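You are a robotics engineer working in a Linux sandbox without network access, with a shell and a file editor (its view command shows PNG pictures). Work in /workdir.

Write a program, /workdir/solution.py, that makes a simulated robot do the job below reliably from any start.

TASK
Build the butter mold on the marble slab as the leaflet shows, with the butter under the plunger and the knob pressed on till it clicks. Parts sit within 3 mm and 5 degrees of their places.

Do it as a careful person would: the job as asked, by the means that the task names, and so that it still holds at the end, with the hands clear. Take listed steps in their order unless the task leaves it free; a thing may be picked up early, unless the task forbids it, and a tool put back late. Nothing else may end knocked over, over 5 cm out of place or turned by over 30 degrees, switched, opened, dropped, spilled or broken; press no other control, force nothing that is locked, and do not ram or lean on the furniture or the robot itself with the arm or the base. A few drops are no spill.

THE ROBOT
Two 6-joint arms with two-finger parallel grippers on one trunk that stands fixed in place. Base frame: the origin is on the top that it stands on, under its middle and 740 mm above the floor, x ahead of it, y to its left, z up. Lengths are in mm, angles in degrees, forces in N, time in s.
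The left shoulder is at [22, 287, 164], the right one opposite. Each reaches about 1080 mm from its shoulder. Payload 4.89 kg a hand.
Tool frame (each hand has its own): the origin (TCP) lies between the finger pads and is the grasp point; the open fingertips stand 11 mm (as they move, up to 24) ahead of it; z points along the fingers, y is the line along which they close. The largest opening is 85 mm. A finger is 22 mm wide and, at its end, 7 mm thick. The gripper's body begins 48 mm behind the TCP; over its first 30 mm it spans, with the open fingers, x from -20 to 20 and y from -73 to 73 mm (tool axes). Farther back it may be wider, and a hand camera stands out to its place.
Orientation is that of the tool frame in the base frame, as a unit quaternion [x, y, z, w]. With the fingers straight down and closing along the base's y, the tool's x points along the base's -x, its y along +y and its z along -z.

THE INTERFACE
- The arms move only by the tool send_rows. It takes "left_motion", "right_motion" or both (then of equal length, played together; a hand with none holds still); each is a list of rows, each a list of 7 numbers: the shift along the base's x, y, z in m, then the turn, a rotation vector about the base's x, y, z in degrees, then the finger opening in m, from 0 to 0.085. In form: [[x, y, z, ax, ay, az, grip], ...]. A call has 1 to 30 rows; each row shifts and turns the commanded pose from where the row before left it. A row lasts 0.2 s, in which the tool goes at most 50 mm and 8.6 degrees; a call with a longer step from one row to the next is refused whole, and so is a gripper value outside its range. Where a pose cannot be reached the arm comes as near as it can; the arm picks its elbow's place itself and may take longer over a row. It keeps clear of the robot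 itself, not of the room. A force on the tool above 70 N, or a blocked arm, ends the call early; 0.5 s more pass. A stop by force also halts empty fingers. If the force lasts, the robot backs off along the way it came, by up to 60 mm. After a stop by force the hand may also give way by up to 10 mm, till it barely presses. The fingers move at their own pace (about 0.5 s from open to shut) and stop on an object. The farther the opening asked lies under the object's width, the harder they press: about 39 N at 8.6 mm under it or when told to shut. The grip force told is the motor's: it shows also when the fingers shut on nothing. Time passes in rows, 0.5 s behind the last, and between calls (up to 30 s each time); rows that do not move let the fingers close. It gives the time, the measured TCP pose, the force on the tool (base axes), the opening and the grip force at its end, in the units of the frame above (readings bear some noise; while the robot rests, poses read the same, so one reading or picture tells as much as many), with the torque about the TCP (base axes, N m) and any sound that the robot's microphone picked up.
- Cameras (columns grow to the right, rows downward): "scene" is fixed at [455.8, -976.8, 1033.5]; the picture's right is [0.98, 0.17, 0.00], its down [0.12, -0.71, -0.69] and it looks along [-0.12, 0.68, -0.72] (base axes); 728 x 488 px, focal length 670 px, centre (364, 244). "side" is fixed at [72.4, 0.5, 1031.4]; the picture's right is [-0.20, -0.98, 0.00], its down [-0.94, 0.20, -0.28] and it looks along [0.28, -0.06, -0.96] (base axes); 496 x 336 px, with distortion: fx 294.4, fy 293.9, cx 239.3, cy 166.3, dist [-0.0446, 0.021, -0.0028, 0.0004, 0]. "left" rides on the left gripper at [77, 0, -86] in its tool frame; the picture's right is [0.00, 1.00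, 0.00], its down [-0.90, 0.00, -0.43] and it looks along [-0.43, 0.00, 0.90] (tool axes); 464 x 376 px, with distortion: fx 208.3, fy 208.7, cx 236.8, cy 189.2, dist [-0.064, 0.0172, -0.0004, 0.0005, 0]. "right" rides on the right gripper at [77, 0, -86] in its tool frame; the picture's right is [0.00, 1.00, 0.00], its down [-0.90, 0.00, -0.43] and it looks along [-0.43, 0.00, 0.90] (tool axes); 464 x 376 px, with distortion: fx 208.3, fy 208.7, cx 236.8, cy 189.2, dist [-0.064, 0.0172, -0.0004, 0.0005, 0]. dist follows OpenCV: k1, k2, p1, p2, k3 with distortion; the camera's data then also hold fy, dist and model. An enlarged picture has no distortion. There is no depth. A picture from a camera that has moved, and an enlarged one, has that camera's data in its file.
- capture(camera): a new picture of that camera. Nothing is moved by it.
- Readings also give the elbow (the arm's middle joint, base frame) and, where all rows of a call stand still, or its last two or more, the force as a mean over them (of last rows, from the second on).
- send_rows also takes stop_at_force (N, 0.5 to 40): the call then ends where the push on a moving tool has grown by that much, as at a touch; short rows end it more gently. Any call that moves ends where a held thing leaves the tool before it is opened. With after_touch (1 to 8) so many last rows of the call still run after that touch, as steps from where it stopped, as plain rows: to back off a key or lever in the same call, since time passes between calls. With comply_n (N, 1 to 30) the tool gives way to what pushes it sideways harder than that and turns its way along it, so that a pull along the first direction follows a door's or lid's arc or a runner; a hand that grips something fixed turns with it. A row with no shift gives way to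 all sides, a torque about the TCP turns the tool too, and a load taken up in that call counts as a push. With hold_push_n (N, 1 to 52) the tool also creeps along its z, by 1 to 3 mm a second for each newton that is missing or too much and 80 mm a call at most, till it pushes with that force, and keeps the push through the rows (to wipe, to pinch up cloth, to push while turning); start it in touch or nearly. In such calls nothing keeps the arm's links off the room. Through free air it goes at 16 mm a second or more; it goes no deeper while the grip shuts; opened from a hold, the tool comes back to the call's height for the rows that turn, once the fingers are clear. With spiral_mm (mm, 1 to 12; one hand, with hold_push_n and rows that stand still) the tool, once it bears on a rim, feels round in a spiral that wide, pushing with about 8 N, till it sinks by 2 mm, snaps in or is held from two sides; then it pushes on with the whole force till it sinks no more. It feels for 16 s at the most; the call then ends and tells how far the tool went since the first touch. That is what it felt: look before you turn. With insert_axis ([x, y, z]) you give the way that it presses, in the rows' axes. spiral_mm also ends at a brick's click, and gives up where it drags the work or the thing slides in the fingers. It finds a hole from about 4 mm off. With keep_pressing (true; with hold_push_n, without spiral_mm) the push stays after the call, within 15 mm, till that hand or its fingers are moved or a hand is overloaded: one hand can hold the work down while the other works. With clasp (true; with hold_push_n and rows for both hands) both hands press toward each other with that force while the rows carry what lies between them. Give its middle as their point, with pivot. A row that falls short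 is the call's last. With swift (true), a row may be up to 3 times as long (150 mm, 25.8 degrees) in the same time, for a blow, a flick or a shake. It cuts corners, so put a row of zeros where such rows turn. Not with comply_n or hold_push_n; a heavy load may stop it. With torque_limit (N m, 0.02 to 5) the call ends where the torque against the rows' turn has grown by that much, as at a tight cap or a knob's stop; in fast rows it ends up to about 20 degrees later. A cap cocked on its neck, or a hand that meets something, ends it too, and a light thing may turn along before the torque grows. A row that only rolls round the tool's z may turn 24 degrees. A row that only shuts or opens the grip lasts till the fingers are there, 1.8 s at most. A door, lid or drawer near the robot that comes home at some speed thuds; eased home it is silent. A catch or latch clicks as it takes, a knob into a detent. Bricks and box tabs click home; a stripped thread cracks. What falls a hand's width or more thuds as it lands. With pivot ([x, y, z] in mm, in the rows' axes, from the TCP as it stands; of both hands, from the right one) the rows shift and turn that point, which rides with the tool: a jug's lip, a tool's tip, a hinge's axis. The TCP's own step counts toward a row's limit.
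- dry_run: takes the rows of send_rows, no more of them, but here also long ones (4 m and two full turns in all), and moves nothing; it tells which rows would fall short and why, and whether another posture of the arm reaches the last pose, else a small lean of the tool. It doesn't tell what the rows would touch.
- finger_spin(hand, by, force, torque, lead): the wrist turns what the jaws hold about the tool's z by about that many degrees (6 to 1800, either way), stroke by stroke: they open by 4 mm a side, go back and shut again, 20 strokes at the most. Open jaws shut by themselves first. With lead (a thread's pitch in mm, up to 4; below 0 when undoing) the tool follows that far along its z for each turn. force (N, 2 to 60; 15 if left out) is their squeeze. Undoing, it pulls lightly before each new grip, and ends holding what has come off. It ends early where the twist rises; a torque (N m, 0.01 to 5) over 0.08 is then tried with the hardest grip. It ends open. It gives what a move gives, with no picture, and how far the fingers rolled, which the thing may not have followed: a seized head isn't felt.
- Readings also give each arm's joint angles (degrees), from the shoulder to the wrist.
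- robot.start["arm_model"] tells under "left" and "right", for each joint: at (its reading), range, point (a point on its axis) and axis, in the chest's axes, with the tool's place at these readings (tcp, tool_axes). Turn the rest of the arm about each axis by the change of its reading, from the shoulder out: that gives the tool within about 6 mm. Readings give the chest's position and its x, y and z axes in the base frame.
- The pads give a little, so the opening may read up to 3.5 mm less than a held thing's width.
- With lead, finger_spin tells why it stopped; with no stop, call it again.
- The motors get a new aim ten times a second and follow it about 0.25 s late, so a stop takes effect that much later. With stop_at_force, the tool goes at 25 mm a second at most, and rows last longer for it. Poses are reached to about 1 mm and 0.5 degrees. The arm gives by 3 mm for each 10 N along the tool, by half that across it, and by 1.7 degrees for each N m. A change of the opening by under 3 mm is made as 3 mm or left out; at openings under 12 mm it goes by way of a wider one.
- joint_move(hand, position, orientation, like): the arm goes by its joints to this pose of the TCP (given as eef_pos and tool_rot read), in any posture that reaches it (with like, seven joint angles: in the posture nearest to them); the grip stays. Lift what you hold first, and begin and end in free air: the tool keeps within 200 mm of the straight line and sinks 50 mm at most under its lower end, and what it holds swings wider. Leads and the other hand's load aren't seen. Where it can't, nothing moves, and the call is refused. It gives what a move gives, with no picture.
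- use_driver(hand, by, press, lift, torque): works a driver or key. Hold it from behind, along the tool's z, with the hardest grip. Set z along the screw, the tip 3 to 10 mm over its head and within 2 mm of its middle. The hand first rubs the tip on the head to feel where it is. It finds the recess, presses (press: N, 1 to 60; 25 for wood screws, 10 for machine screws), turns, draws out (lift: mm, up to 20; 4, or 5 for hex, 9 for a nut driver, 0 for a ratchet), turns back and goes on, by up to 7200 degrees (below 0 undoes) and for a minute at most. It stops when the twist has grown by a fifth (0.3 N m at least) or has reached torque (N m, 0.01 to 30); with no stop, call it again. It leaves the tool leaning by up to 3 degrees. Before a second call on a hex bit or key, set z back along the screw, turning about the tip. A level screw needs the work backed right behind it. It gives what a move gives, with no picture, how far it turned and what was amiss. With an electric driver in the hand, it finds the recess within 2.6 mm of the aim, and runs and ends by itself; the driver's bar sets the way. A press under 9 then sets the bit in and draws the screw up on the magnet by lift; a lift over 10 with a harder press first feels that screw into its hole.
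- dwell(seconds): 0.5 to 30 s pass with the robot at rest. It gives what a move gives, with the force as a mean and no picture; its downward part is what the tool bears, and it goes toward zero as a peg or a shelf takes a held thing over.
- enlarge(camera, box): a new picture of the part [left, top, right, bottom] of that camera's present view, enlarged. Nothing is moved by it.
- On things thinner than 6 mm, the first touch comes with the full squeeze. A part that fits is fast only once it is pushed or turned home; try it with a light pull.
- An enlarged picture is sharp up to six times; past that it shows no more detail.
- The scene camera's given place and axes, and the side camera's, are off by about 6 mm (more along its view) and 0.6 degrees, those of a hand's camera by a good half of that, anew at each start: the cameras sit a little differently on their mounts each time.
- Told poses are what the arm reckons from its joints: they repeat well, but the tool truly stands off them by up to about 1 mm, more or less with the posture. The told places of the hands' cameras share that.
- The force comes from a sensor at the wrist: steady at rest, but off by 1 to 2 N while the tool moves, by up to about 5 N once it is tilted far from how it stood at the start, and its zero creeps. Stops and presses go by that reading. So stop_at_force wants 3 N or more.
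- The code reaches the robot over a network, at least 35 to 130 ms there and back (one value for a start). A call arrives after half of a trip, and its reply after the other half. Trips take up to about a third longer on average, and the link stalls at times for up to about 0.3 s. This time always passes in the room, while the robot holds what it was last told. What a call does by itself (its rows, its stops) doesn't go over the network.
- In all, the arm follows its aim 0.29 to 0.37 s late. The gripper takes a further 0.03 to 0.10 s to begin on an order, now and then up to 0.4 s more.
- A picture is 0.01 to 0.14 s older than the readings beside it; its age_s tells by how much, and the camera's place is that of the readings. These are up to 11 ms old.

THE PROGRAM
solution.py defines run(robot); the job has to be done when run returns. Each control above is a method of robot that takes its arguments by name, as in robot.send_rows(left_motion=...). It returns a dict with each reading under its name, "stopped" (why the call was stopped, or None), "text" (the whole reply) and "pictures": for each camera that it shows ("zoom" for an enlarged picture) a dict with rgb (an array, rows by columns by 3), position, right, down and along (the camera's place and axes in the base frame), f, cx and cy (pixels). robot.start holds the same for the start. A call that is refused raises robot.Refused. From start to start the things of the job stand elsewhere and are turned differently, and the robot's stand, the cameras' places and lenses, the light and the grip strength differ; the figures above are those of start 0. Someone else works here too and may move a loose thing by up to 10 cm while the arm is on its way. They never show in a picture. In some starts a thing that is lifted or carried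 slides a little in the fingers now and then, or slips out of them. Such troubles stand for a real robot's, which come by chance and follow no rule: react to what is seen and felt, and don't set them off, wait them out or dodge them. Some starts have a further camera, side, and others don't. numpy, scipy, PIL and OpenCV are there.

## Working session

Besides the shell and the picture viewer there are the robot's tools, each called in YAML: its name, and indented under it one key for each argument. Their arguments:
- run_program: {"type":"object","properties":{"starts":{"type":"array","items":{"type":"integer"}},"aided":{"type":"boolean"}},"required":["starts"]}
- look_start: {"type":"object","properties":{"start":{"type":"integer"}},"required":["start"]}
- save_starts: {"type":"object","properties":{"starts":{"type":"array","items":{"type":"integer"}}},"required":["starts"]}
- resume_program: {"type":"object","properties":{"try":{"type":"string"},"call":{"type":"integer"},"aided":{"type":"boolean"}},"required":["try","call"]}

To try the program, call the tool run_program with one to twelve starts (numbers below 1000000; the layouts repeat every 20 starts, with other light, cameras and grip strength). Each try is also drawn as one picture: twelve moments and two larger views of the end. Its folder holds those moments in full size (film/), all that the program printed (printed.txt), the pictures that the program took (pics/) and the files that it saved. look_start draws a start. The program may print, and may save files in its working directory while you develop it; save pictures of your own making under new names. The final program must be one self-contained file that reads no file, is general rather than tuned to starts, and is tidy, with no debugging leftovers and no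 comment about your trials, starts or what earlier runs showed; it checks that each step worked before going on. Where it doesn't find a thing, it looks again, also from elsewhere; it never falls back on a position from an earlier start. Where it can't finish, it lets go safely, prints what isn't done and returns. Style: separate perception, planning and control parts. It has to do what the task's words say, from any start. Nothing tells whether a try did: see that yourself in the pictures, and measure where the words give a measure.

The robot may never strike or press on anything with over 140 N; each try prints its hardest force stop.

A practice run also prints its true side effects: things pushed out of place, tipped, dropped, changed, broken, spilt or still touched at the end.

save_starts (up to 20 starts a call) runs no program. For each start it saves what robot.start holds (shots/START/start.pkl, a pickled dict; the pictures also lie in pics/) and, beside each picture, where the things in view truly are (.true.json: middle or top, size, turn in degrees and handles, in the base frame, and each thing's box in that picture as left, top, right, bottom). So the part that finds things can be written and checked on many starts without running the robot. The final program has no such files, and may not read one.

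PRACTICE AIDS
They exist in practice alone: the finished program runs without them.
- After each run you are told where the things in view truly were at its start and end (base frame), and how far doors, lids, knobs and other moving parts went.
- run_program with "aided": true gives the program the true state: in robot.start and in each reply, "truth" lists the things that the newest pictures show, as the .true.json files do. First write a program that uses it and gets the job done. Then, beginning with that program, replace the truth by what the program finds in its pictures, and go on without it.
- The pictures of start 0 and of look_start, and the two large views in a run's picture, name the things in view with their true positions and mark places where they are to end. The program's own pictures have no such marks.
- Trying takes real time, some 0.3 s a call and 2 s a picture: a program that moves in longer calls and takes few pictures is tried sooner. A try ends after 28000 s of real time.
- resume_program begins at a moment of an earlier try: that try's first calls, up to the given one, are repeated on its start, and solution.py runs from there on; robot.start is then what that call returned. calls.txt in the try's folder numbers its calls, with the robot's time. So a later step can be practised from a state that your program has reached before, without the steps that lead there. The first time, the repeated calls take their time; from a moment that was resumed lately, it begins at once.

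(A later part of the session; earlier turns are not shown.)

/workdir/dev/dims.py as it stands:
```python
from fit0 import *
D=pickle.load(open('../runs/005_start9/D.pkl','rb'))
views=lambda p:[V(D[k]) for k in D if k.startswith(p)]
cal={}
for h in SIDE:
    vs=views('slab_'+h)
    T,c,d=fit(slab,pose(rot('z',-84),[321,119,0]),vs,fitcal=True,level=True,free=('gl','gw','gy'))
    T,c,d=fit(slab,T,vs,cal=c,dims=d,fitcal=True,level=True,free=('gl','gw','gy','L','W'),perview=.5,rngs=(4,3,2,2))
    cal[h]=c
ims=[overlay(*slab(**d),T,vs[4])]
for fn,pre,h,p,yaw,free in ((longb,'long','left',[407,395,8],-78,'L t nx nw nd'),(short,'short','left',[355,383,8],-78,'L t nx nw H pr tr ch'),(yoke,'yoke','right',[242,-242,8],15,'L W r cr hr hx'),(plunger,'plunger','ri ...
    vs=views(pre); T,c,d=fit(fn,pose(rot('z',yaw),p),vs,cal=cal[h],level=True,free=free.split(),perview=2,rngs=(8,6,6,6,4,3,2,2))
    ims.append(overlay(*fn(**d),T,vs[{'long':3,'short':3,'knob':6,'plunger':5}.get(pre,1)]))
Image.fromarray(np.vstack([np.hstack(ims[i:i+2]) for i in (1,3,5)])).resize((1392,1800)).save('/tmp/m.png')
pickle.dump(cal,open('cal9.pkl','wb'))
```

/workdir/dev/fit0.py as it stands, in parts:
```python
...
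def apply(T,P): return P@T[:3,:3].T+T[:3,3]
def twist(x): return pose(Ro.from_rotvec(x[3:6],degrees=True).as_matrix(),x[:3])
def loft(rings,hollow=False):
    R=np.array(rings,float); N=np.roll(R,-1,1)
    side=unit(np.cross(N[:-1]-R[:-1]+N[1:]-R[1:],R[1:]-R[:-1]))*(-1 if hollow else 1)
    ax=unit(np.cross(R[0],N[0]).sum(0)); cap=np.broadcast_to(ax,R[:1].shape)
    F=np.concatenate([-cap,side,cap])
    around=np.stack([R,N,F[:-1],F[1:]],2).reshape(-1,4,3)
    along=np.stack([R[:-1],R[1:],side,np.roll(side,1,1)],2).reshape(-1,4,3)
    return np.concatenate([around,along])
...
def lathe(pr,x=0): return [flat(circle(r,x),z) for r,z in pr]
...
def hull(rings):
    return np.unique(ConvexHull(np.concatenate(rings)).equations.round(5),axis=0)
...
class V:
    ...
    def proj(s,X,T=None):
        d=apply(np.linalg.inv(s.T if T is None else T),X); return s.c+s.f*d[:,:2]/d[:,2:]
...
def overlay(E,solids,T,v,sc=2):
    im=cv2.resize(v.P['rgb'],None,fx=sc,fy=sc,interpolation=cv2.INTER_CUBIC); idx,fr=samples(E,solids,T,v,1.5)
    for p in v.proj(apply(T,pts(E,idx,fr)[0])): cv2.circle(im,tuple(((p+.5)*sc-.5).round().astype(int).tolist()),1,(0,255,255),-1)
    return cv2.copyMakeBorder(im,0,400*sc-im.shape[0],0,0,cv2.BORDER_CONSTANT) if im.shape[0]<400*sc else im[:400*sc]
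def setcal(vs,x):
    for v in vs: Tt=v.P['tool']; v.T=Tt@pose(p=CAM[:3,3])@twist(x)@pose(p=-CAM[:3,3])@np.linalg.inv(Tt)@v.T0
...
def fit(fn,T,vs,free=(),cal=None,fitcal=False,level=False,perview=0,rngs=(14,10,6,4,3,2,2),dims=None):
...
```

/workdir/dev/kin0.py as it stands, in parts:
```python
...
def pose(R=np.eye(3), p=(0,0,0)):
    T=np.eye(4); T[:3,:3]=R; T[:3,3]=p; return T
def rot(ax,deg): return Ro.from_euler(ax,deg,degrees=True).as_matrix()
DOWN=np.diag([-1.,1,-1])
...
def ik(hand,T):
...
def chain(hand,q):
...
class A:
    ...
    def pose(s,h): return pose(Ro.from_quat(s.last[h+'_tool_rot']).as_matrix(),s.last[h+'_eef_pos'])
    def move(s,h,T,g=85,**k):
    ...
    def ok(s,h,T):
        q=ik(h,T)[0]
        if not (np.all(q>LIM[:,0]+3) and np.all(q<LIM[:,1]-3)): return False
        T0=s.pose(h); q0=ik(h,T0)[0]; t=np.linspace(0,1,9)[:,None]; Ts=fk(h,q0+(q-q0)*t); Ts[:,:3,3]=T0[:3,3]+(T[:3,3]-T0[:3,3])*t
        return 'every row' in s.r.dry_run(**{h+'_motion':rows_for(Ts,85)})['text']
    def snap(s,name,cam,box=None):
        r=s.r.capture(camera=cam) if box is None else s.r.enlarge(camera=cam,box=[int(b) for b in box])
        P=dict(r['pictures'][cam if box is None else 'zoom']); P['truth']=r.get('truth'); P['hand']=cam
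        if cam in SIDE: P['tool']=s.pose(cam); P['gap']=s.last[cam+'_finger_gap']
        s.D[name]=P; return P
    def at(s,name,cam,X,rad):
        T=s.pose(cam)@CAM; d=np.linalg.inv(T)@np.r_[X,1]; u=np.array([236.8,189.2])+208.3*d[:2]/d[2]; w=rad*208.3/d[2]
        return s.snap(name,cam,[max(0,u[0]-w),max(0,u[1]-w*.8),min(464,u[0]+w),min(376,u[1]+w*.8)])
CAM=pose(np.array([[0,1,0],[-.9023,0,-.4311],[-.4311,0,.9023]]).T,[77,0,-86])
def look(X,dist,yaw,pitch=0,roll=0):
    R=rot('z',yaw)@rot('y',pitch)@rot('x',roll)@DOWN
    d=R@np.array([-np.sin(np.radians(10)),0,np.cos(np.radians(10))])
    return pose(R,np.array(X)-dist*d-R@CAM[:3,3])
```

View /tmp/m.png

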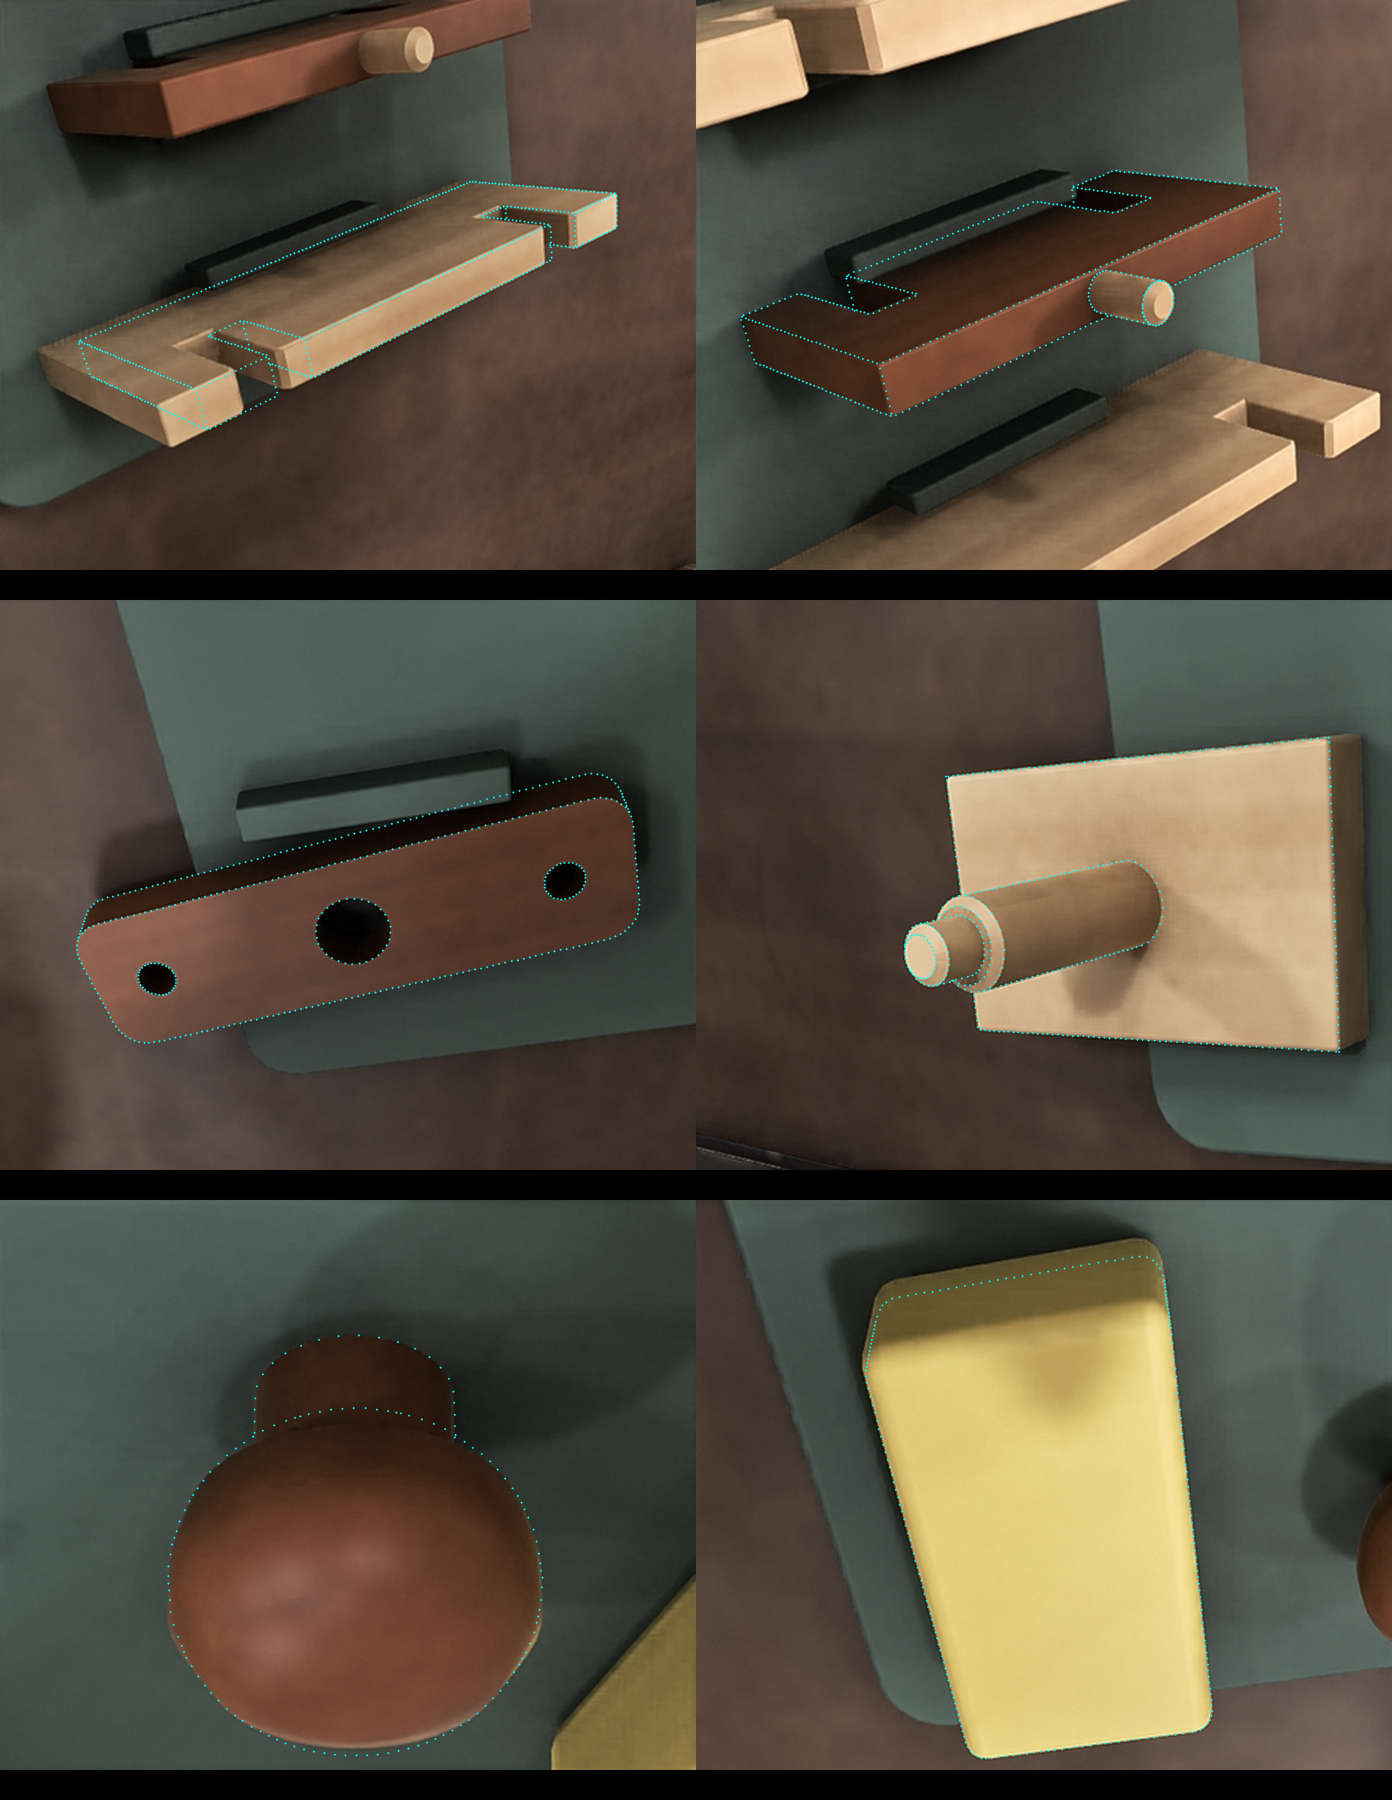

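```bash
cd /workdir/dev; export OMP_NUM_THREADS=1; sed -i "s/free=('gl','gw','gy','L','W'),perview=.5/free=('gl','gw','gy'),perview=3/; s/'L t nx nw nd'/'t nx nw nd'/; s/'L t nx nw H pr tr ch'/'t nx nw H nd pr'/; s/'L W r cr hr hx'/'r cr hr hx'/; s/'L W H sr sh sc st tr tc tt top'/'H sr sh sc st tr tc tt'/; s/'L W r')/'r')/; s/perview=2,/perview=6,/" dims.py
cat >> dims.py <<'E'
def rectify(v,T,o,ex,ey,w,h,s=5):
    g=np.stack(np.meshgrid(np.arange(w*s)/s,np.arange(h*s)/s),-1).reshape(-1,2); X=apply(T,np.array(o)+g[:,:1]*ex+g[:,1:]*ey); u=v.proj(X).astype(np.float32).reshape(h*s,w*s,2)
    im=cv2.remap(v.P['rgb'],u[...,0],u[...,1],cv2.INTER_CUBIC); im=(255*(im/255.)**.6).astype(np.uint8)
    im[::10*s,::3]=(0,255,255); im[::3,::10*s]=(0,255,255); return im
vs=views('long'); setcal(vs,cal['left']); a=rectify(vs[3],pose(rot('z',-77.7),[407,395,8]),[-80,-5,70],[1,0,0],[0,0,-1],160,80,4)
vs=views('short'); setcal(vs,cal['left']); b=rectify(vs[3],pose(rot('z',-77.7),[354.6,383.3,8]),[-80,-5,70],[1,0,0],[0,0,-1],160,80,4)
vs=views('slab_right'); setcal(vs,cal['right']); c=rectify(vs[4],pose(rot('z',-83.9),[320.95,118.46,0]),[-80,37.6,38],[1,0,0],[0,0,-1],160,40,4)
c2=rectify(vs[6],pose(rot('z',-83.9),[320.95,118.46,0]),[60,-50,28],[1,0,0],[0,1,0],40,40,16)[160:480]
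c3=rectify(vs[5],pose(rot('z',-83.9),[320.95,118.46,0]),[-80,-26.4,38],[1,0,0],[0,0,-1],160,40,4)
Image.fromarray(np.hstack([np.vstack([a,b]),np.vstack([c,c3,c2])])).save('/tmp/m2.png')
E
python3 dims.py | grep -v '^\[\[x'; python3 -c "
from PIL import Image
Image.open('/tmp/m.png').crop((0,600,1392,1770)).resize((1044,878)).save('/tmp/m.png')"
```

```text
slab p [320.95 118.46   0.  ] ypr [-83.74   0.     0.  ] cal [ 5.97  0.62 -3.35  0.33 -0.07 -0.02] med 0.19 {'L': 190.0, 'W': 140.0, 'gl': 151.69, 'gw': 11.24, 'gy': 32.03, 'gd': 8.0}
slab p [320.98 118.46   0.  ] ypr [-84.11   0.     0.  ] cal [ 5.58  0.93 -3.44  0.33  0.02  0.37] med 0.12 {'L': 190.0, 'W': 140.0, 'gl': 151.63, 'gw': 11.22, 'gy': 32.01, 'gd': 8.0}
[[0.09, -0.01, 0.07], [-0.05, -0.05, -0.06], [-0.12, 0.05, -0.03], [-0.06, 0.09, 0.02], [0.21, 0.06, -0.02], [0.07, -0.26, 0.13], [-0.02, 0.32, 0.14], [-0.22, -0.43, 0.06], [0.14, -0.09, -0.06]]
slab p [320.59 118.92   0.  ] ypr [-84.16   0.     0.  ] cal [-0.53  0.72 -0.32  0.01 -0.42 -0.16] med 0.17 {'L': 190.0, 'W': 140.0, 'gl': 151.46, 'gw': 11.18, 'gy': 32.0, 'gd': 8.0}
slab p [320.58 118.94   0.  ] ypr [-84.11   0.     0.  ] cal [-0.45  0.53 -0.29 -0.01 -0.43 -0.2 ] med 0.12 {'L': 190.0, 'W': 140.0, 'gl': 151.47, 'gw': 11.18, 'gy': 31.99, 'gd': 8.0}
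[[0.04, -0.06, 0.39], [0.08, -0.06, -0.02], [-0.11, -0.04, 0.17], [-0.08, 0.06, 0.0], [0.03, 0.31, -0.0], [0.22, -0.01, -0.22], [-0.01, 0.24, -0.01], [-0.16, -0.0, 0.04], [0.01, -0.01, 0.0]]
longb p [407.33 394.52   8.  ] ypr [-77.69   0.     0.  ] cal [-0.45  0.53 -0.29 -0.01 -0.43 -0.2 ] med 0.21 {'L': 150.0, 't': 10.0, 'nx': 50.36, 'nw': 10.85, 'nd': 26.19, 'H': 60.0}
[[0.31, 0.02, 2.13], [0.1, -0.28, 2.12], [0.68, 0.64, 1.98], [-0.06, -0.7, 1.83], [-0.02, 0.86, 2.06], [0.0, -0.31, 0.89], [-0.0, 0.85, 1.34]]
short p [354.17 383.56   8.  ] ypr [-77.75   0.     0.  ] cal [-0.45  0.53 -0.29 -0.01 -0.43 -0.2 ] med 0.28 {'L': 104.0, 't': 9.83, 'nx': 32.34, 'nw': 11.47, 'nd': 26.22, 'H': 51.43, 'pr': 4.07, 'tr': 3.0, 'ch': 2.0, 'top': 68.0}
[[-0.05, 0.65, 0.86], [0.17, 0.02, -0.02], [0.01, 1.02, 0.02], [-0.18, 0.0, 0.61], [0.09, -0.02, -1.05], [-0.37, -0.01, -0.04]]
yoke p [ 242.07 -242.59    8.  ] ypr [15.31  0.    0.  ] cal [ 5.58  0.93 -3.44  0.33  0.02  0.37] med 0.07 {'L': 132.0, 'W': 36.0, 'r': 8.05, 'cr': 8.88, 'hr': 4.65, 'hx': 50.03, 'H': 12.0}
[[-0.02, -0.01, -0.58], [0.0, 0.03, -0.6], [0.55, 0.54, -0.05], [-0.01, -0.13, -0.34], [0.26, 0.0, -0.57]]
plunger p [ 389.06 -261.8     8.  ] ypr [-83.04   0.     0.  ] cal [ 5.58  0.93 -3.44  0.33  0.02  0.37] med 0.17 {'L': 88.0, 'W': 52.0, 'H': 11.01, 'sr': 8.03, 'sh': 56.9, 'sc': 1.59, 'st': 6.54, 'tr': 5.06, 'tc': 1.63, 'tt': 3.55, 'top': 67.0}
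[[-0.01, 0.0, -0.15], [-0.01, -0.27, -0.08], [0.03, -0.02, -0.28], [0.37, 0.01, 0.04], [-0.13, 0.03, 0.24], [0.01, 0.13, 0.0], [-0.33, -0.55, 0.4], [0.21, -0.03, -0.03]]
knob p [ 298.7 -104.3    8. ] ypr [-0.02  0.    0.  ] cal [ 5.58  0.93 -3.44  0.33  0.02  0.37] med 0.26 {'nr': 10.58, 'nh': 11.0, 'R': 19.24, 'zc': 22.84, 'H': 16.49}
[[-0.28, -0.02, -2.85], [0.01, -0.24, -0.0], [0.13, -0.0, 0.56], [0.01, 0.23, 0.52], [-0.07, 0.32, -0.0], [-0.17, -0.28, -0.02], [0.13, 0.02, 0.26]]
butter p [ 370.99 -106.92    8.  ] ypr [-80.73   0.     0.  ] cal [ 5.58  0.93 -3.44  0.33  0.02  0.37] med 0.1 {'L': 84.0, 'W': 48.0, 'H': 30.0, 'r': 4.09}
[[-0.13, -0.06, -1.01], [-0.02, 0.19, -0.74], [-0.05, -0.72, -0.72], [0.93, 0.02, -0.58], [0.15, 0.71, -0.39], [0.05, -0.89, -0.43], [0.57, 0.64, -0.63], [0.55, -0.84, -0.57]]
```

View /tmp/m2.png

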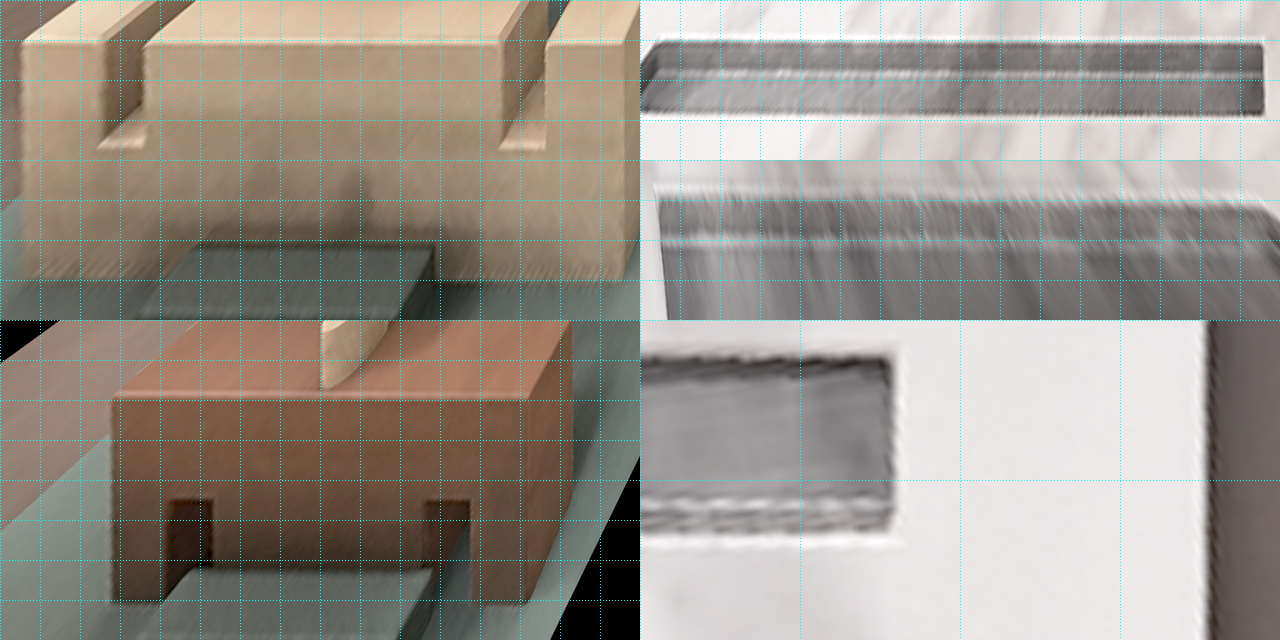

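```bash
cd /workdir/dev; cat > selfc.py <<'E'
from kin0 import *
import re,collections
D=pickle.load(open('../runs/005_start9/D.pkl','rb'))['dry']
def caps(q):
    T,c=chain('right',q); S,E,W,P,n,d1,d2,a,z=[c[k][0] for k in 'S E W P n d1 d2 a z'.split()]; T=T[0]; up=np.array([0,0,1.]); t=lambda *p:T[:3,:3]@p+T[:3,3]
    return dict(base=(S-160*up,S-100*up,75),sh=(S-100*up,S+20*up,60),ua0=(S+38*n,S+158*n,60),ua=(S+138*n,S+138*n+400*d1,50),fa=(E+10*d2,E+390*d2,38),w1=(W-20*n,W+120*n,40),w2=(P-110*a,P+10*a,40),w3=(P-20*z,P+100*z,40),body=(t(0,0,-150),t(0,0,-90),42),cam=(t(40,0,-110),t(80,0,-100),20),kn=(t(0,-45,-55),t(0,45,-55),22),fing=(t(0,-30,5),t(0,30,5),12))
def sd(A,B):
    t=np.linspace(0,1,25)[:,None]; p=A[0]+t*(A[1]-A[0]); d=B[1]-B[0]; s=(((p-B[0])@d)/(d@d)).clip(0,1); return np.linalg.norm(p-B[0]-s[:,None]*d,axis=1).min()-A[2]-B[2]
pairs=[(a,b) for a in('base','sh','ua0','ua') for b in('fa','w1','w2','w3','body','cam','kn','fing') if (a,b)!=('ua','fa')]
okm=[];bad=[]
for Ts,txt in D:
    m=re.search(r'\(row (\d+)',txt); k=int(m.group(1)) if m else len(Ts)
    if m and k<=5: continue
    q=ik('right',Ts)
    f=lambda i:(lambda C:[sd(C[a],C[b]) for a,b in pairs])(caps(q[i]))
    okm.append(f(k-1)); 
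    if m and 'body' in txt: bad.append((f(k),float(re.search(r'short by ([\d.]+)',txt).group(1))))
    elif m: print(txt[:150],q[k].round())
okm=np.array(okm); B=np.array([b for b,_ in bad]); lo=okm.min(0)
for p,l,col in zip(pairs,lo,B.T): 
    n=(B.argmin(1)==pairs.index(p))
    if n.any(): print(p,'min ok %.1f'%l,'n',n.sum(),'bad dist',np.percentile(col[n],[0,25,50,75,100]).round(1))
print(np.percentile(okm.min(1),[0,5,25,50]),np.percentile(B.min(1),[0,50,75,90,95,100]))
E
python3 selfc.py
```

```text
right hand would fall short: row 24 (row 24: joint 6 at its end (1 is at the shoulder); short by 5.0 mm and 0.0 degrees; no clear posture reaches the  [  20.  -57.  155.   98.   81. -177.]
right hand would fall short: row 23, 24 (row 23: joint 6 at its end (1 is at the shoulder); short by 8.0 mm and 0.0 degrees; another posture of the ar [   7.  -39.  155.  106.  103. -178.]
right hand would fall short: row 24 (row 24: joint 6 at its end (1 is at the shoulder); short by 6.0 mm and 0.0 degrees; another posture of the arm re [  48.  -32.  149.  121.  100. -177.]
('sh', 'w1') min ok 33.5 n 68 bad dist [24.5 29.2 31.  32.4 34.4]
('sh', 'cam') min ok 22.0 n 1 bad dist [13.4 13.4 13.4 13.4 13.4]
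('sh', 'kn') min ok 33.0 n 1 bad dist [29.8 29.8 29.8 29.8 29.8]
('ua0', 'w2') min ok 35.6 n 1 bad dist [34.7 34.7 34.7 34.7 34.7]
('ua0', 'body') min ok 18.2 n 5 bad dist [10.  14.  24.7 27.6 36.9]
('ua0', 'cam') min ok 9.5 n 33 bad dist [ 0.9 11.8 14.7 17.9 27. ]
('ua0', 'kn') min ok 9.8 n 56 bad dist [ 0.3 20.2 24.7 31.  36. ]
('ua0', 'fing') min ok -0.8 n 23 bad dist [-11.   14.1  17.9  29.2  35.6]
('ua', 'w2') min ok 33.6 n 7 bad dist [24.7 28.1 31.8 32.3 33.7]
[-0.81632892 18.13756876 27.90678375 36.84600495] [-10.97254537  27.57510134  31.61918751  33.21034235  34.12824636
  36.90741954]
```

```bash
cd /workdir/dev; cat > exp2.py <<'E'
def run(robot):
    a=A(robot)
    T={t['name']:t for t in robot.start['truth']}
    a.move('left',pose(DOWN,[400,560,330]))
    a.move('right',pose(DOWN,[400,-300,330]))
    def rows(rs,h='right',**k):
        a.last=robot.send_rows(**{h+'_motion':[[r[0]/1000,r[1]/1000,r[2]/1000,*r[3:6],r[6]/1000] for r in rs]},**k); L=a.last
        print(L['clock'],L[h+'_eef_pos'],L[h+'_tool_rot'],L[h+'_contact_force'],L[h+'_finger_gap'],L[h+'_gripper_force'],L['stopped'])
    s=np.array(T['marble slab']['centre'])
    a.move('right',pose(DOWN,[s[0],s[1],90]),g=10); print('goal',s)
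    z=[0,0,0,0,0,0,10]
    for i in range(3): rows([z]*3)
    for d in (.3,.3,.3,-.3,-.3,-.3,1,-1): rows([[d,d,0,0,0,d,10],z,z])
    rows([z]*10)
    for g,step in ((10,1),(36,2),(48,4),(70,1)):
        a.move('right',pose(rot('z',90)@DOWN,[s[0],s[1],62]),g=g)
        rows([[0,0,-step,0,0,0,g]]*30,stop_at_force=4); 
        if g==10: print(a.last['text'])
        rows([[0,0,0,0,0,0,g]]*3)
        rows([[0,0,1,0,0,0,g]]+[[0,0,0,0,0,0,g]]*3)
        rows([[0,0,1,0,0,0,g]]+[[0,0,0,0,0,0,g]]*3)
    a.move('right',pose(DOWN,[s[0],s[1],150]),g=60)
    k=np.array(T['plunger knob']['centre'])
    a.move('right',pose(DOWN,[k[0],k[1],150]),g=60)
    a.move('right',pose(DOWN,[k[0],k[1],42]),g=60)
    a.at('pre','right',[k[0],k[1],26],40)
    rows([[0,0,0,0,0,0,0]]); rows([[0,0,0,0,0,0,0]]*2)
    a.move('right',pose(DOWN,[k[0],k[1],150]),g=0)
    a.at('held','right',[k[0],k[1],134],40)
    Rr=rot('x',90)@rot('z',90)@DOWN; c=np.array([330,0,220.])
    a.move('right',pose(rot('x',45)@rot('z',60)@DOWN,c+[0,-100,0]),g=0)
    a.move('right',pose(Rr,c-16*Rr[:,2]),g=0); print(a.last['right_joint angles'])
    a.move('left',look(c,260,-90,0,0)); a.at('prof','left',c,32)
    a.move('left',pose(rot('x',-45)@DOWN,c+[0,200,50]))
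    for yaw in (0,180):
        Rl=rot('x',-90)@rot('z',yaw)@DOWN
        G=pose(Rl,c+[0,100,0]); print(yaw,ik('left',G).round(),a.ok('left',G))
    Rl=rot('x',-90)@DOWN; a.move('left',pose(Rl,c+[0,100,0]),g=60)
    a.at('under','left',c,35)
    print(robot.dry_run(left_motion=[[0,-.005,0,0,0,0,.06]]*24)['text'])
    a.move('left',pose(Rl,c+[0,8,0]),g=60); a.snap('hand','left'); a.snap('hand2','right')
    print(a.last['text'])
    pickle.dump(a.D,open('D.pkl','wb'))
E
cat kin0.py exp2.py > ../solution.py
```

```text
(no output)
```

run_program:
  starts: [7]
  aided: true

```text
start 7: the program ran to its end; ended at 97 s after 56 calls; force stops 0; side effects: mold knob is still touched; picture: runs/006_start7/film.png
truly, at the start (base frame, mm): marble slab middle [256.0, 18.0, 14.0], turned -108.0 degrees; long mold board middle [391.0, 289.0, 38.0], turned -90.0 degrees; short mold board middle [337.0, 290.0, 42.0], turned -90.0 degrees; long mold board middle [283.0, 290.0, 38.0], turned -90.0 degrees; short mold board middle [229.0, 290.0, 42.0], turned -90.0 degrees; cold butter block middle [398.0, -152.0, 23.0], turned 100.0 degrees; butter plunger middle [321.0, -339.0, 42.0], turned -92.0 degrees; mold yoke middle [138.0, -242.0, 6.0], turned 71.0 degrees; plunger knob middle [288.0, -229.0, 26.0], turned -101.0 degrees; butter mold leaflet middle [554.0, 27.0, 133.0], turned -91.0 degrees; green rack board middle [310.0, 290.0, 10.0], turned -90.0 degrees; green parts board middle [296.0, -245.0, 9.0], turned -90.0 degrees; notebook middle [531.0, -500.0, 7.0], turned -86.0 degrees; ball of twine middle [576.0, 560.0, 35.0], turned -160.0 degrees
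truly, at the end (base frame, mm): marble slab middle [256.0, 18.0, 14.0], turned -108.0 degrees; long mold board middle [391.0, 289.0, 38.0], turned -90.0 degrees; short mold board middle [337.0, 290.0, 42.0], turned -90.0 degrees; long mold board middle [283.0, 290.0, 38.0], turned -90.0 degrees; short mold board middle [229.0, 290.0, 42.0], turned -90.0 degrees; cold butter block middle [398.0, -152.0, 23.0], turned 100.0 degrees; butter plunger middle [322.0, -338.0, 42.0], turned -92.0 degrees; mold yoke middle [138.0, -242.0, 6.0], turned 71.0 degrees; plunger knob middle [330.0, -1.0, 221.0], turned -2.0 degrees; butter mold leaflet middle [554.0, 27.0, 133.0], turned -91.0 degrees; green rack board middle [310.0, 290.0, 10.0], turned -90.0 degrees; green parts board middle [296.0, -245.0, 9.0], turned -90.0 degrees
36.0 0.0 None
48.9 [256.2, 18.3, 49.4] [-0.705, 0.709, 0.002, -0.001] [0.0, 0.0, 1.1] 48.0 0.2 stopped in row 5 (right hand): the force on the tool changed by as much as was asked; the commanded pose now lies on the row's line, as far along as the tool got
50.2 [256.2, 18.3, 49.4] [-0.705, 0.709, 0.002, 0.0] [0.0, 0.2, 0.7] 48.0 0.0 None
51.8 [255.8, 17.8, 50.6] [-0.705, 0.709, 0.002, 0.0] [0.5, -0.1, -0.2] 48.0 0.1 None
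53.4 [255.8, 17.9, 51.4] [-0.705, 0.709, 0.002, 0.0] [0.3, 0.5, -0.2] 48.0 0.2 None
59.7 [256.2, 18.2, 44.3] [0.708, -0.706, 0.0, -0.003] [0.0, 0.3, 0.8] 70.0 0.7 stopped in row 21 (right hand): the force on the tool changed by as much as was asked; the commanded pose now lies on the row's line, as far along as the tool got
61.1 [256.2, 18.2, 44.4] [0.708, -0.706, 0.0, -0.003] [-0.3, -0.1, 0.8] 70.0 0.2 None
62.7 [255.9, 18.2, 45.5] [0.708, -0.706, 0.0, -0.003] [0.1, 0.3, 0.2] 70.0 0.1 None
64.2 [256.2, 18.1, 46.5] [0.708, -0.706, 0.0, -0.003] [0.5, 0.6, 0.0] 70.0 0.1 None
74.1 [288.3, -229.1, 42.2] [-0.001, 1.0, 0.002, -0.002] [0.2, 0.0, 0.5] 36.8 30.2 None
75.3 [288.3, -229.1, 42.2] [-0.001, 1.0, 0.002, -0.002] [0.1, 0.0, 0.6] 36.8 29.3 None
right asked [330. -16. 220.] err [-1.4 -1.5  2. ] stopped in row 11 (right hand): the arm was blocked (forearm on something outside); the commanded pose is now the measured one
[5.6, 34.2, 0.0, 141.3, 261.2, 7.1, -3.5]
0 [[-12.  -5. 138.  43.  12. -90.]] True
180 [[-12.  -5. 138.  43.  12.  90.]] True
every row is in reach
left asked [330.   8. 220.] err [-0.4 53.4  0.5] None
clock: 96.5
left_eef_pos: [329.6, 61.4, 220.5]
left_tool_rot: [-0.011, 0.763, -0.647, 0.009]
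left_contact_force: [-0.2, -2.6, 4.6]
left_torque: [0.62, -0.01, -0.01]
left_finger_gap: 60.4
left_gripper_force: 0.0
left_joint angles: [-3.1, -12.1, 0.0, 153.3, 132.9, 9.5, -8.4]
left_elbow: [-29.2, 407.9, 579.9]
left hand out of reach, approached as far as the arm can: row 2 (row 2: the arm can't take that pose from this posture; short by 7.0 mm and 1.0 degrees)
right_eef_pos: [329.5, -17.5, 221.7]
right_tool_rot: [-0.492, 0.513, 0.495, 0.5]
right_contact_force: [-0.2, -2.3, -2.7]
right_torque: [0.2, -0.01, 0.14]
right_finger_gap: 36.8
right_gripper_force: 29.6
right_joint angles: [5.6, 34.3, 0.0, 141.3, 261.2, 7.2, -3.6]
right_elbow: [298.0, -390.0, 514.9]
left joints allow a turn about the tool's z of: [160.0, -180.0]
chest position: [-0.2, -0.1, 163.8]
chest axes: [[1.0, 0.0, 0.0], [0.0, 1.0, 0.0], [0.0, 0.0, 1.0]]
stops so far: 1
```

```bash
cd /workdir; cat runs/006_start7/printed.txt | grep -v -e ^left_ -e ^chest| head -75; cat > dev/show.py <<'E'
import pickle,sys
from PIL import Image
D=pickle.load(open(sys.argv[1],'rb')); cols=int(sys.argv[2]); keys=sys.argv[3:]
w,h=464,384; M=Image.new('RGB',(w*cols,h*((len(keys)+cols-1)//cols)))
for i,k in enumerate(keys): M.paste(Image.fromarray(D[k]['rgb']),(i%cols*w,i//cols*h))
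M.save('/tmp/m.png')
E
python3 dev/show.py runs/006_start7/D.pkl 3 pre held prof under hand hand2
```

```text
goal [256.  18.  14.]
10.0 [255.3, 18.2, 90.3] [0.0, 1.0, 0.0, -0.001] [0.3, 0.2, 0.2] 10.0 0.1 None
11.4 [255.3, 18.2, 90.3] [0.0, 1.0, 0.0, -0.001] [0.3, 0.0, -0.1] 10.0 0.2 None
12.7 [255.3, 18.2, 90.3] [0.0, 1.0, 0.0, -0.001] [0.2, -0.1, 0.0] 10.0 0.1 None
14.1 [256.4, 18.3, 90.1] [-0.004, 1.0, 0.0, -0.001] [0.2, 0.1, 0.1] 10.0 0.0 None
15.4 [256.5, 19.0, 90.3] [-0.004, 1.0, 0.0, -0.001] [0.2, 0.1, 0.2] 10.0 0.0 None
16.8 [256.5, 18.9, 90.3] [-0.009, 1.0, 0.0, -0.001] [-0.1, 0.0, 0.2] 10.0 0.1 None
18.1 [256.5, 18.9, 90.3] [-0.004, 1.0, 0.0, -0.001] [-0.1, 0.1, 0.0] 10.0 0.0 None
19.5 [256.5, 18.9, 90.3] [-0.004, 1.0, 0.0, -0.001] [0.1, -0.1, 0.1] 10.0 0.1 None
20.8 [255.7, 18.0, 90.0] [0.001, 1.0, 0.0, -0.001] [0.2, 0.0, -0.2] 10.0 0.0 None
22.1 [256.7, 19.1, 89.7] [-0.008, 1.0, 0.0, -0.001] [-0.4, -0.1, -0.1] 10.0 0.0 None
23.5 [255.7, 18.3, 89.9] [0.001, 1.0, 0.0, -0.001] [0.7, -0.2, 0.2] 10.0 0.1 None
26.2 [255.7, 18.3, 89.9] [0.001, 1.0, 0.0, -0.001] [0.7, 0.2, -0.1] 10.0 0.0 None
32.9 [256.0, 18.6, 52.5] [0.708, -0.706, -0.002, 0.001] [0.4, 0.2, 0.6] 10.0 0.1 stopped in row 13 (right hand): the force on the tool changed by as much as was asked; the commanded pose now lies on the row's line, as far along as the tool got
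clock: 32.9
right_eef_pos: [256.0, 18.6, 52.5]
right_tool_rot: [0.708, -0.706, -0.002, 0.001]
right_contact_force: [0.4, 0.2, 0.6]
right_torque: [-0.01, 0.05, 0.01]
right_finger_gap: 10.0
right_gripper_force: 0.1
right_joint angles: [49.6, 12.4, 0.0, 124.1, 136.5, 89.7, -40.6]
right_elbow: [114.0, -346.0, 579.1]
right joints allow a turn about the tool's z of: [210.0, -130.0]
stopped in row 13 (right hand): the force on the tool changed by as much as was asked; the commanded pose now lies on the row's line, as far along as the tool got
34.2 [256.1, 18.6, 52.5] [0.708, -0.706, -0.002, 0.001] [0.7, -0.3, 0.1] 10.0 0.1 None
35.8 [256.3, 18.5, 53.3] [0.708, -0.706, -0.003, 0.0] [0.3, 0.1, -0.3] 10.0 0.0 None
37.5 [256.2, 18.5, 54.6] [0.708, -0.706, -0.003, 0.0] [0.0, 0.6, 0.0] 10.0 0.1 None
41.2 [255.7, 17.6, 51.3] [0.708, -0.706, 0.003, 0.0] [0.2, 0.2, 0.7] 36.0 0.1 stopped in row 8 (right hand): the force on the tool changed by as much as was asked; the commanded pose now lies on the row's line, as far along as the tool got
42.5 [255.7, 17.6, 51.3] [0.708, -0.706, 0.004, 0.0] [0.3, -0.2, 0.3] 36.0 0.2 None
44.1 [255.7, 17.8, 52.1] [0.708, -0.706, 0.004, 0.0] [0.4, 0.4, 0.0] 36.0 0.1 None
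45.7 [255.9, 17.9, 53.1] [0.708, -0.706, 0.004, 0.0] [0.3, 0.1, 0.0] 36.0 0.0 None
48.9 [256.2, 18.3, 49.4] [-0.705, 0.709, 0.002, -0.001] [0.0, 0.0, 1.1] 48.0 0.2 stopped in row 5 (right hand): the force on the tool changed by as much as was asked; the commanded pose now lies on the row's line, as far along as the tool got
50.2 [256.2, 18.3, 49.4] [-0.705, 0.709, 0.002, 0.0] [0.0, 0.2, 0.7] 48.0 0.0 None
51.8 [255.8, 17.8, 50.6] [-0.705, 0.709, 0.002, 0.0] [0.5, -0.1, -0.2] 48.0 0.1 None
53.4 [255.8, 17.9, 51.4] [-0.705, 0.709, 0.002, 0.0] [0.3, 0.5, -0.2] 48.0 0.2 None
59.7 [256.2, 18.2, 44.3] [0.708, -0.706, 0.0, -0.003] [0.0, 0.3, 0.8] 70.0 0.7 stopped in row 21 (right hand): the force on the tool changed by as much as was asked; the commanded pose now lies on the row's line, as far along as the tool got
61.1 [256.2, 18.2, 44.4] [0.708, -0.706, 0.0, -0.003] [-0.3, -0.1, 0.8] 70.0 0.2 None
62.7 [255.9, 18.2, 45.5] [0.708, -0.706, 0.0, -0.003] [0.1, 0.3, 0.2] 70.0 0.1 None
64.2 [256.2, 18.1, 46.5] [0.708, -0.706, 0.0, -0.003] [0.5, 0.6, 0.0] 70.0 0.1 None
74.1 [288.3, -229.1, 42.2] [-0.001, 1.0, 0.002, -0.002] [0.2, 0.0, 0.5] 36.8 30.2 None
75.3 [288.3, -229.1, 42.2] [-0.001, 1.0, 0.002, -0.002] [0.1, 0.0, 0.6] 36.8 29.3 None
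right asked [330. -16. 220.] err [-1.4 -1.5  2. ] stopped in row 11 (right hand): the arm was blocked (forearm on something outside); the commanded pose is now the measured one
[5.6, 34.2, 0.0, 141.3, 261.2, 7.1, -3.5]
0 [[-12.  -5. 138.  43.  12. -90.]] True
180 [[-12.  -5. 138.  43.  12.  90.]] True
every row is in reach
left asked [330.   8. 220.] err [-0.4 53.4  0.5] None
clock: 96.5
left hand out of reach, approached as far as the arm can: row 2 (row 2: the arm can't take that pose from this posture; short by 7.0 mm and 1.0 degrees)
right_eef_pos: [329.5, -17.5, 221.7]
right_tool_rot: [-0.492, 0.513, 0.495, 0.5]
right_contact_force: [-0.2, -2.3, -2.7]
right_torque: [0.2, -0.01, 0.14]
right_finger_gap: 36.8
right_gripper_force: 29.6
right_joint angles: [5.6, 34.3, 0.0, 141.3, 261.2, 7.2, -3.6]
right_elbow: [298.0, -390.0, 514.9]
left joints allow a turn about the tool's z of: [160.0, -180.0]
stops so far: 1
```

View /tmp/m.png

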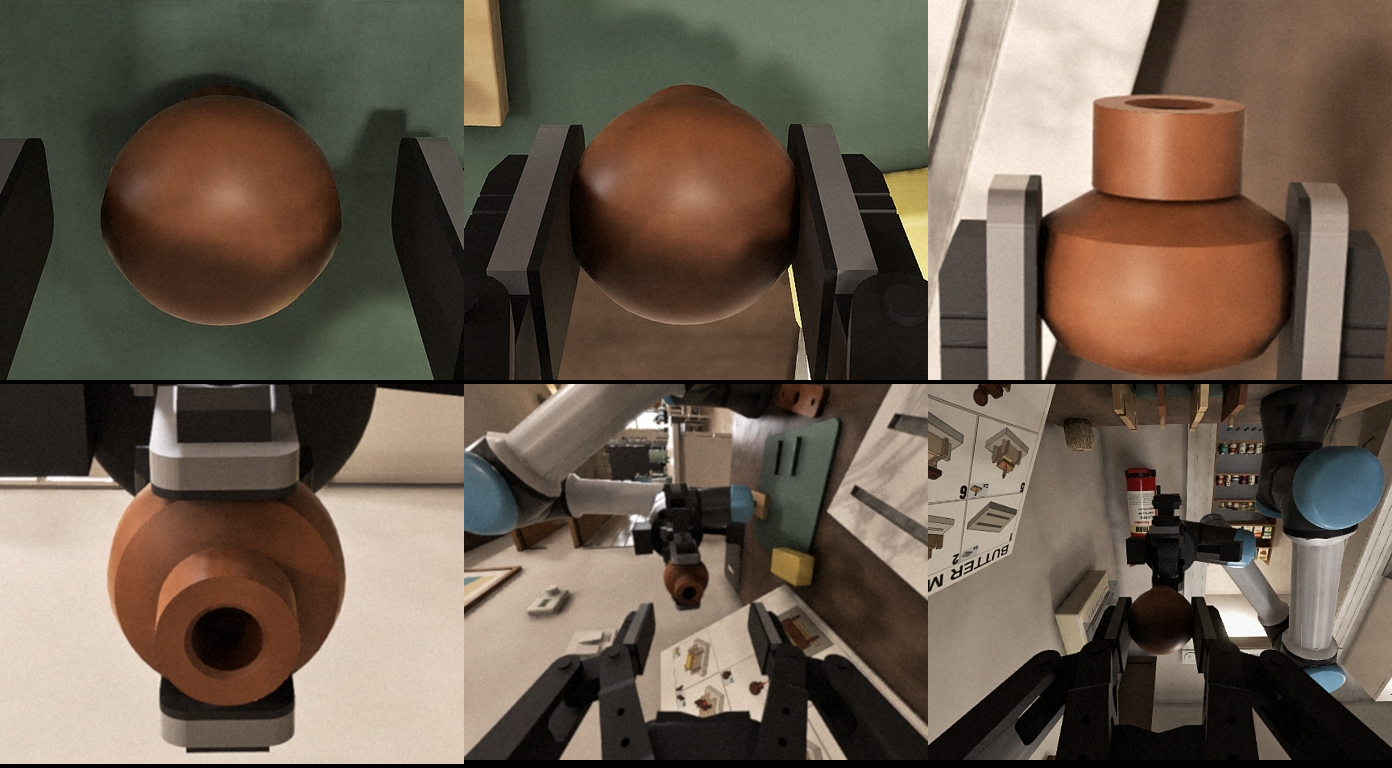

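```bash
cd /workdir/dev; export OMP_NUM_THREADS=1; cat > dims2.py <<'E'
from fit0 import *
cal=pickle.load(open('cal9.pkl','rb'))
D=pickle.load(open('../runs/003_start9/D.pkl','rb'))
def rect_w(P,h,T,o,w,hh,s=2.5):
    C=pose(Ro.from_matrix(np.c_[P['right'],P['down'],P['along']]).as_matrix(),P['position']); Tt=C@np.linalg.inv(CAM); C=Tt@pose(p=CAM[:3,3])@twist(cal[h])@pose(p=-CAM[:3,3])@CAM
    g=np.stack(np.meshgrid(np.arange(int(w*s))/s,np.arange(int(hh*s))/s),-1).reshape(-1,2); X=apply(np.linalg.inv(C)@T,np.array(o)+np.c_[g[:,0],-g[:,1],0*g[:,0]])
    K=np.array([[P['f'],0,P['cx']-.5],[0,P.get('fy',P['f']),P['cy']-.5],[0,0,1]]); u=cv2.projectPoints(X,np.zeros(3),np.zeros(3),K,np.array(P.get('dist',np.zeros(5)),float))[0].astype(np.float32).reshape(int(hh*s),int(w*s),2)
    im=cv2.remap(P['rgb'],u[...,0],u[...,1],cv2.INTER_CUBIC); im=(255*(im/255.)**.6).astype(np.uint8); k=int(20*s); im[::k,::4]=(0,255,255); im[::4,::k]=(0,255,255); return im
a=rect_w(D['yoke_w'],'right',pose(rot('z',-81),[311,-172,0]),[-120,120,18],240,240)
b=rect_w(D['rack'],'left',pose(rot('z',-78),[328,378,0]),[-120,120,20],240,240)
Image.fromarray(np.hstack([a,b])).save('/tmp/m2.png')
def knob2(nr=11.,h1=13.,r2=17.5,h2=18.,h3=24.,r4=17.,h4=30.,r5=11.,h5=34.5,r6=5.):
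    b=lathe([(nr,h1),(r2,h2),(19,h3),(r4,h4),(r5,h5),(r6,36)]); n=lathe([(nr,0),(nr,h1)])
    return np.concatenate([loft(b),loft(n)]),[hull(b),hull(n)]
D=pickle.load(open('../runs/005_start9/D.pkl','rb')); vs=[V(D[k]) for k in D if k.startswith('knob')]
T,c,d=fit(knob2,pose(p=[299,-104,8]),vs,cal=cal['right'],level=True,free='nr h1 r2 h2 h3 r4 h4 r5 h5'.split(),perview=8,rngs=(8,6,6,6,4,3,2,2))
ims=[overlay(*knob2(**d),T,vs[i],1) for i in (3,6)]
D=pickle.load(open('../runs/006_start7/D.pkl','rb')); v=V(D['prof'])
T=D['under']['tool']; T=pose(Ro.from_quat([-0.492, 0.513, 0.495, 0.5]).as_matrix(),[329.5, -17.5, 221.7])@pose(DOWN,[0,0,34.2])
T,c,d2=fit(knob2,T,[v],dims=dict(d),rngs=(25,20,14,10,6,4))
ims.append(overlay(*knob2(**d),T,v,1))
Image.fromarray(np.hstack(ims)).save('/tmp/m.png')
import json
for s,uv in ((17,[(1010,1335),(905,1130),(770,1000)]),):
    pass
E
python3 dims2.py; python3 -c "
from PIL import Image
a=Image.open('/tmp/m.png');b=Image.open('/tmp/m2.png');M=Image.new('RGB',(1392,1000));M.paste(a,(0,0));M.paste(b,(0,400));M.save('/tmp/m.png')"
```

```text
knob2 p [ 298.67 -104.05    8.  ] ypr [-2.04  0.    0.  ] cal [ 5.58  0.93 -3.44  0.33  0.02  0.37] med 0.15 {'nr': 10.57, 'h1': 13.34, 'r2': 19.03, 'h2': 20.5, 'h3': 27.28, 'r4': 16.59, 'h4': 30.77, 'r5': 15.13, 'h5': 33.04, 'r6': 5.0}
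[[-0.25, 0.22, -1.81], [0.01, 0.03, 0.01], [0.13, -0.01, -0.0], [0.45, 0.5, 0.02], [-0.02, 0.56, -0.01], [-0.12, -0.15, -0.2], [0.28, -0.01, -0.0]]
knob2 p [331.56  17.97 240.42] ypr [  1.2  -43.78  84.26] cal [0. 0. 0. 0. 0. 0.] med 0.47 {'nr': 10.57, 'h1': 13.34, 'r2': 19.03, 'h2': 20.5, 'h3': 27.28, 'r4': 16.59, 'h4': 30.77, 'r5': 15.13, 'h5': 33.04, 'r6': 5.0}
```

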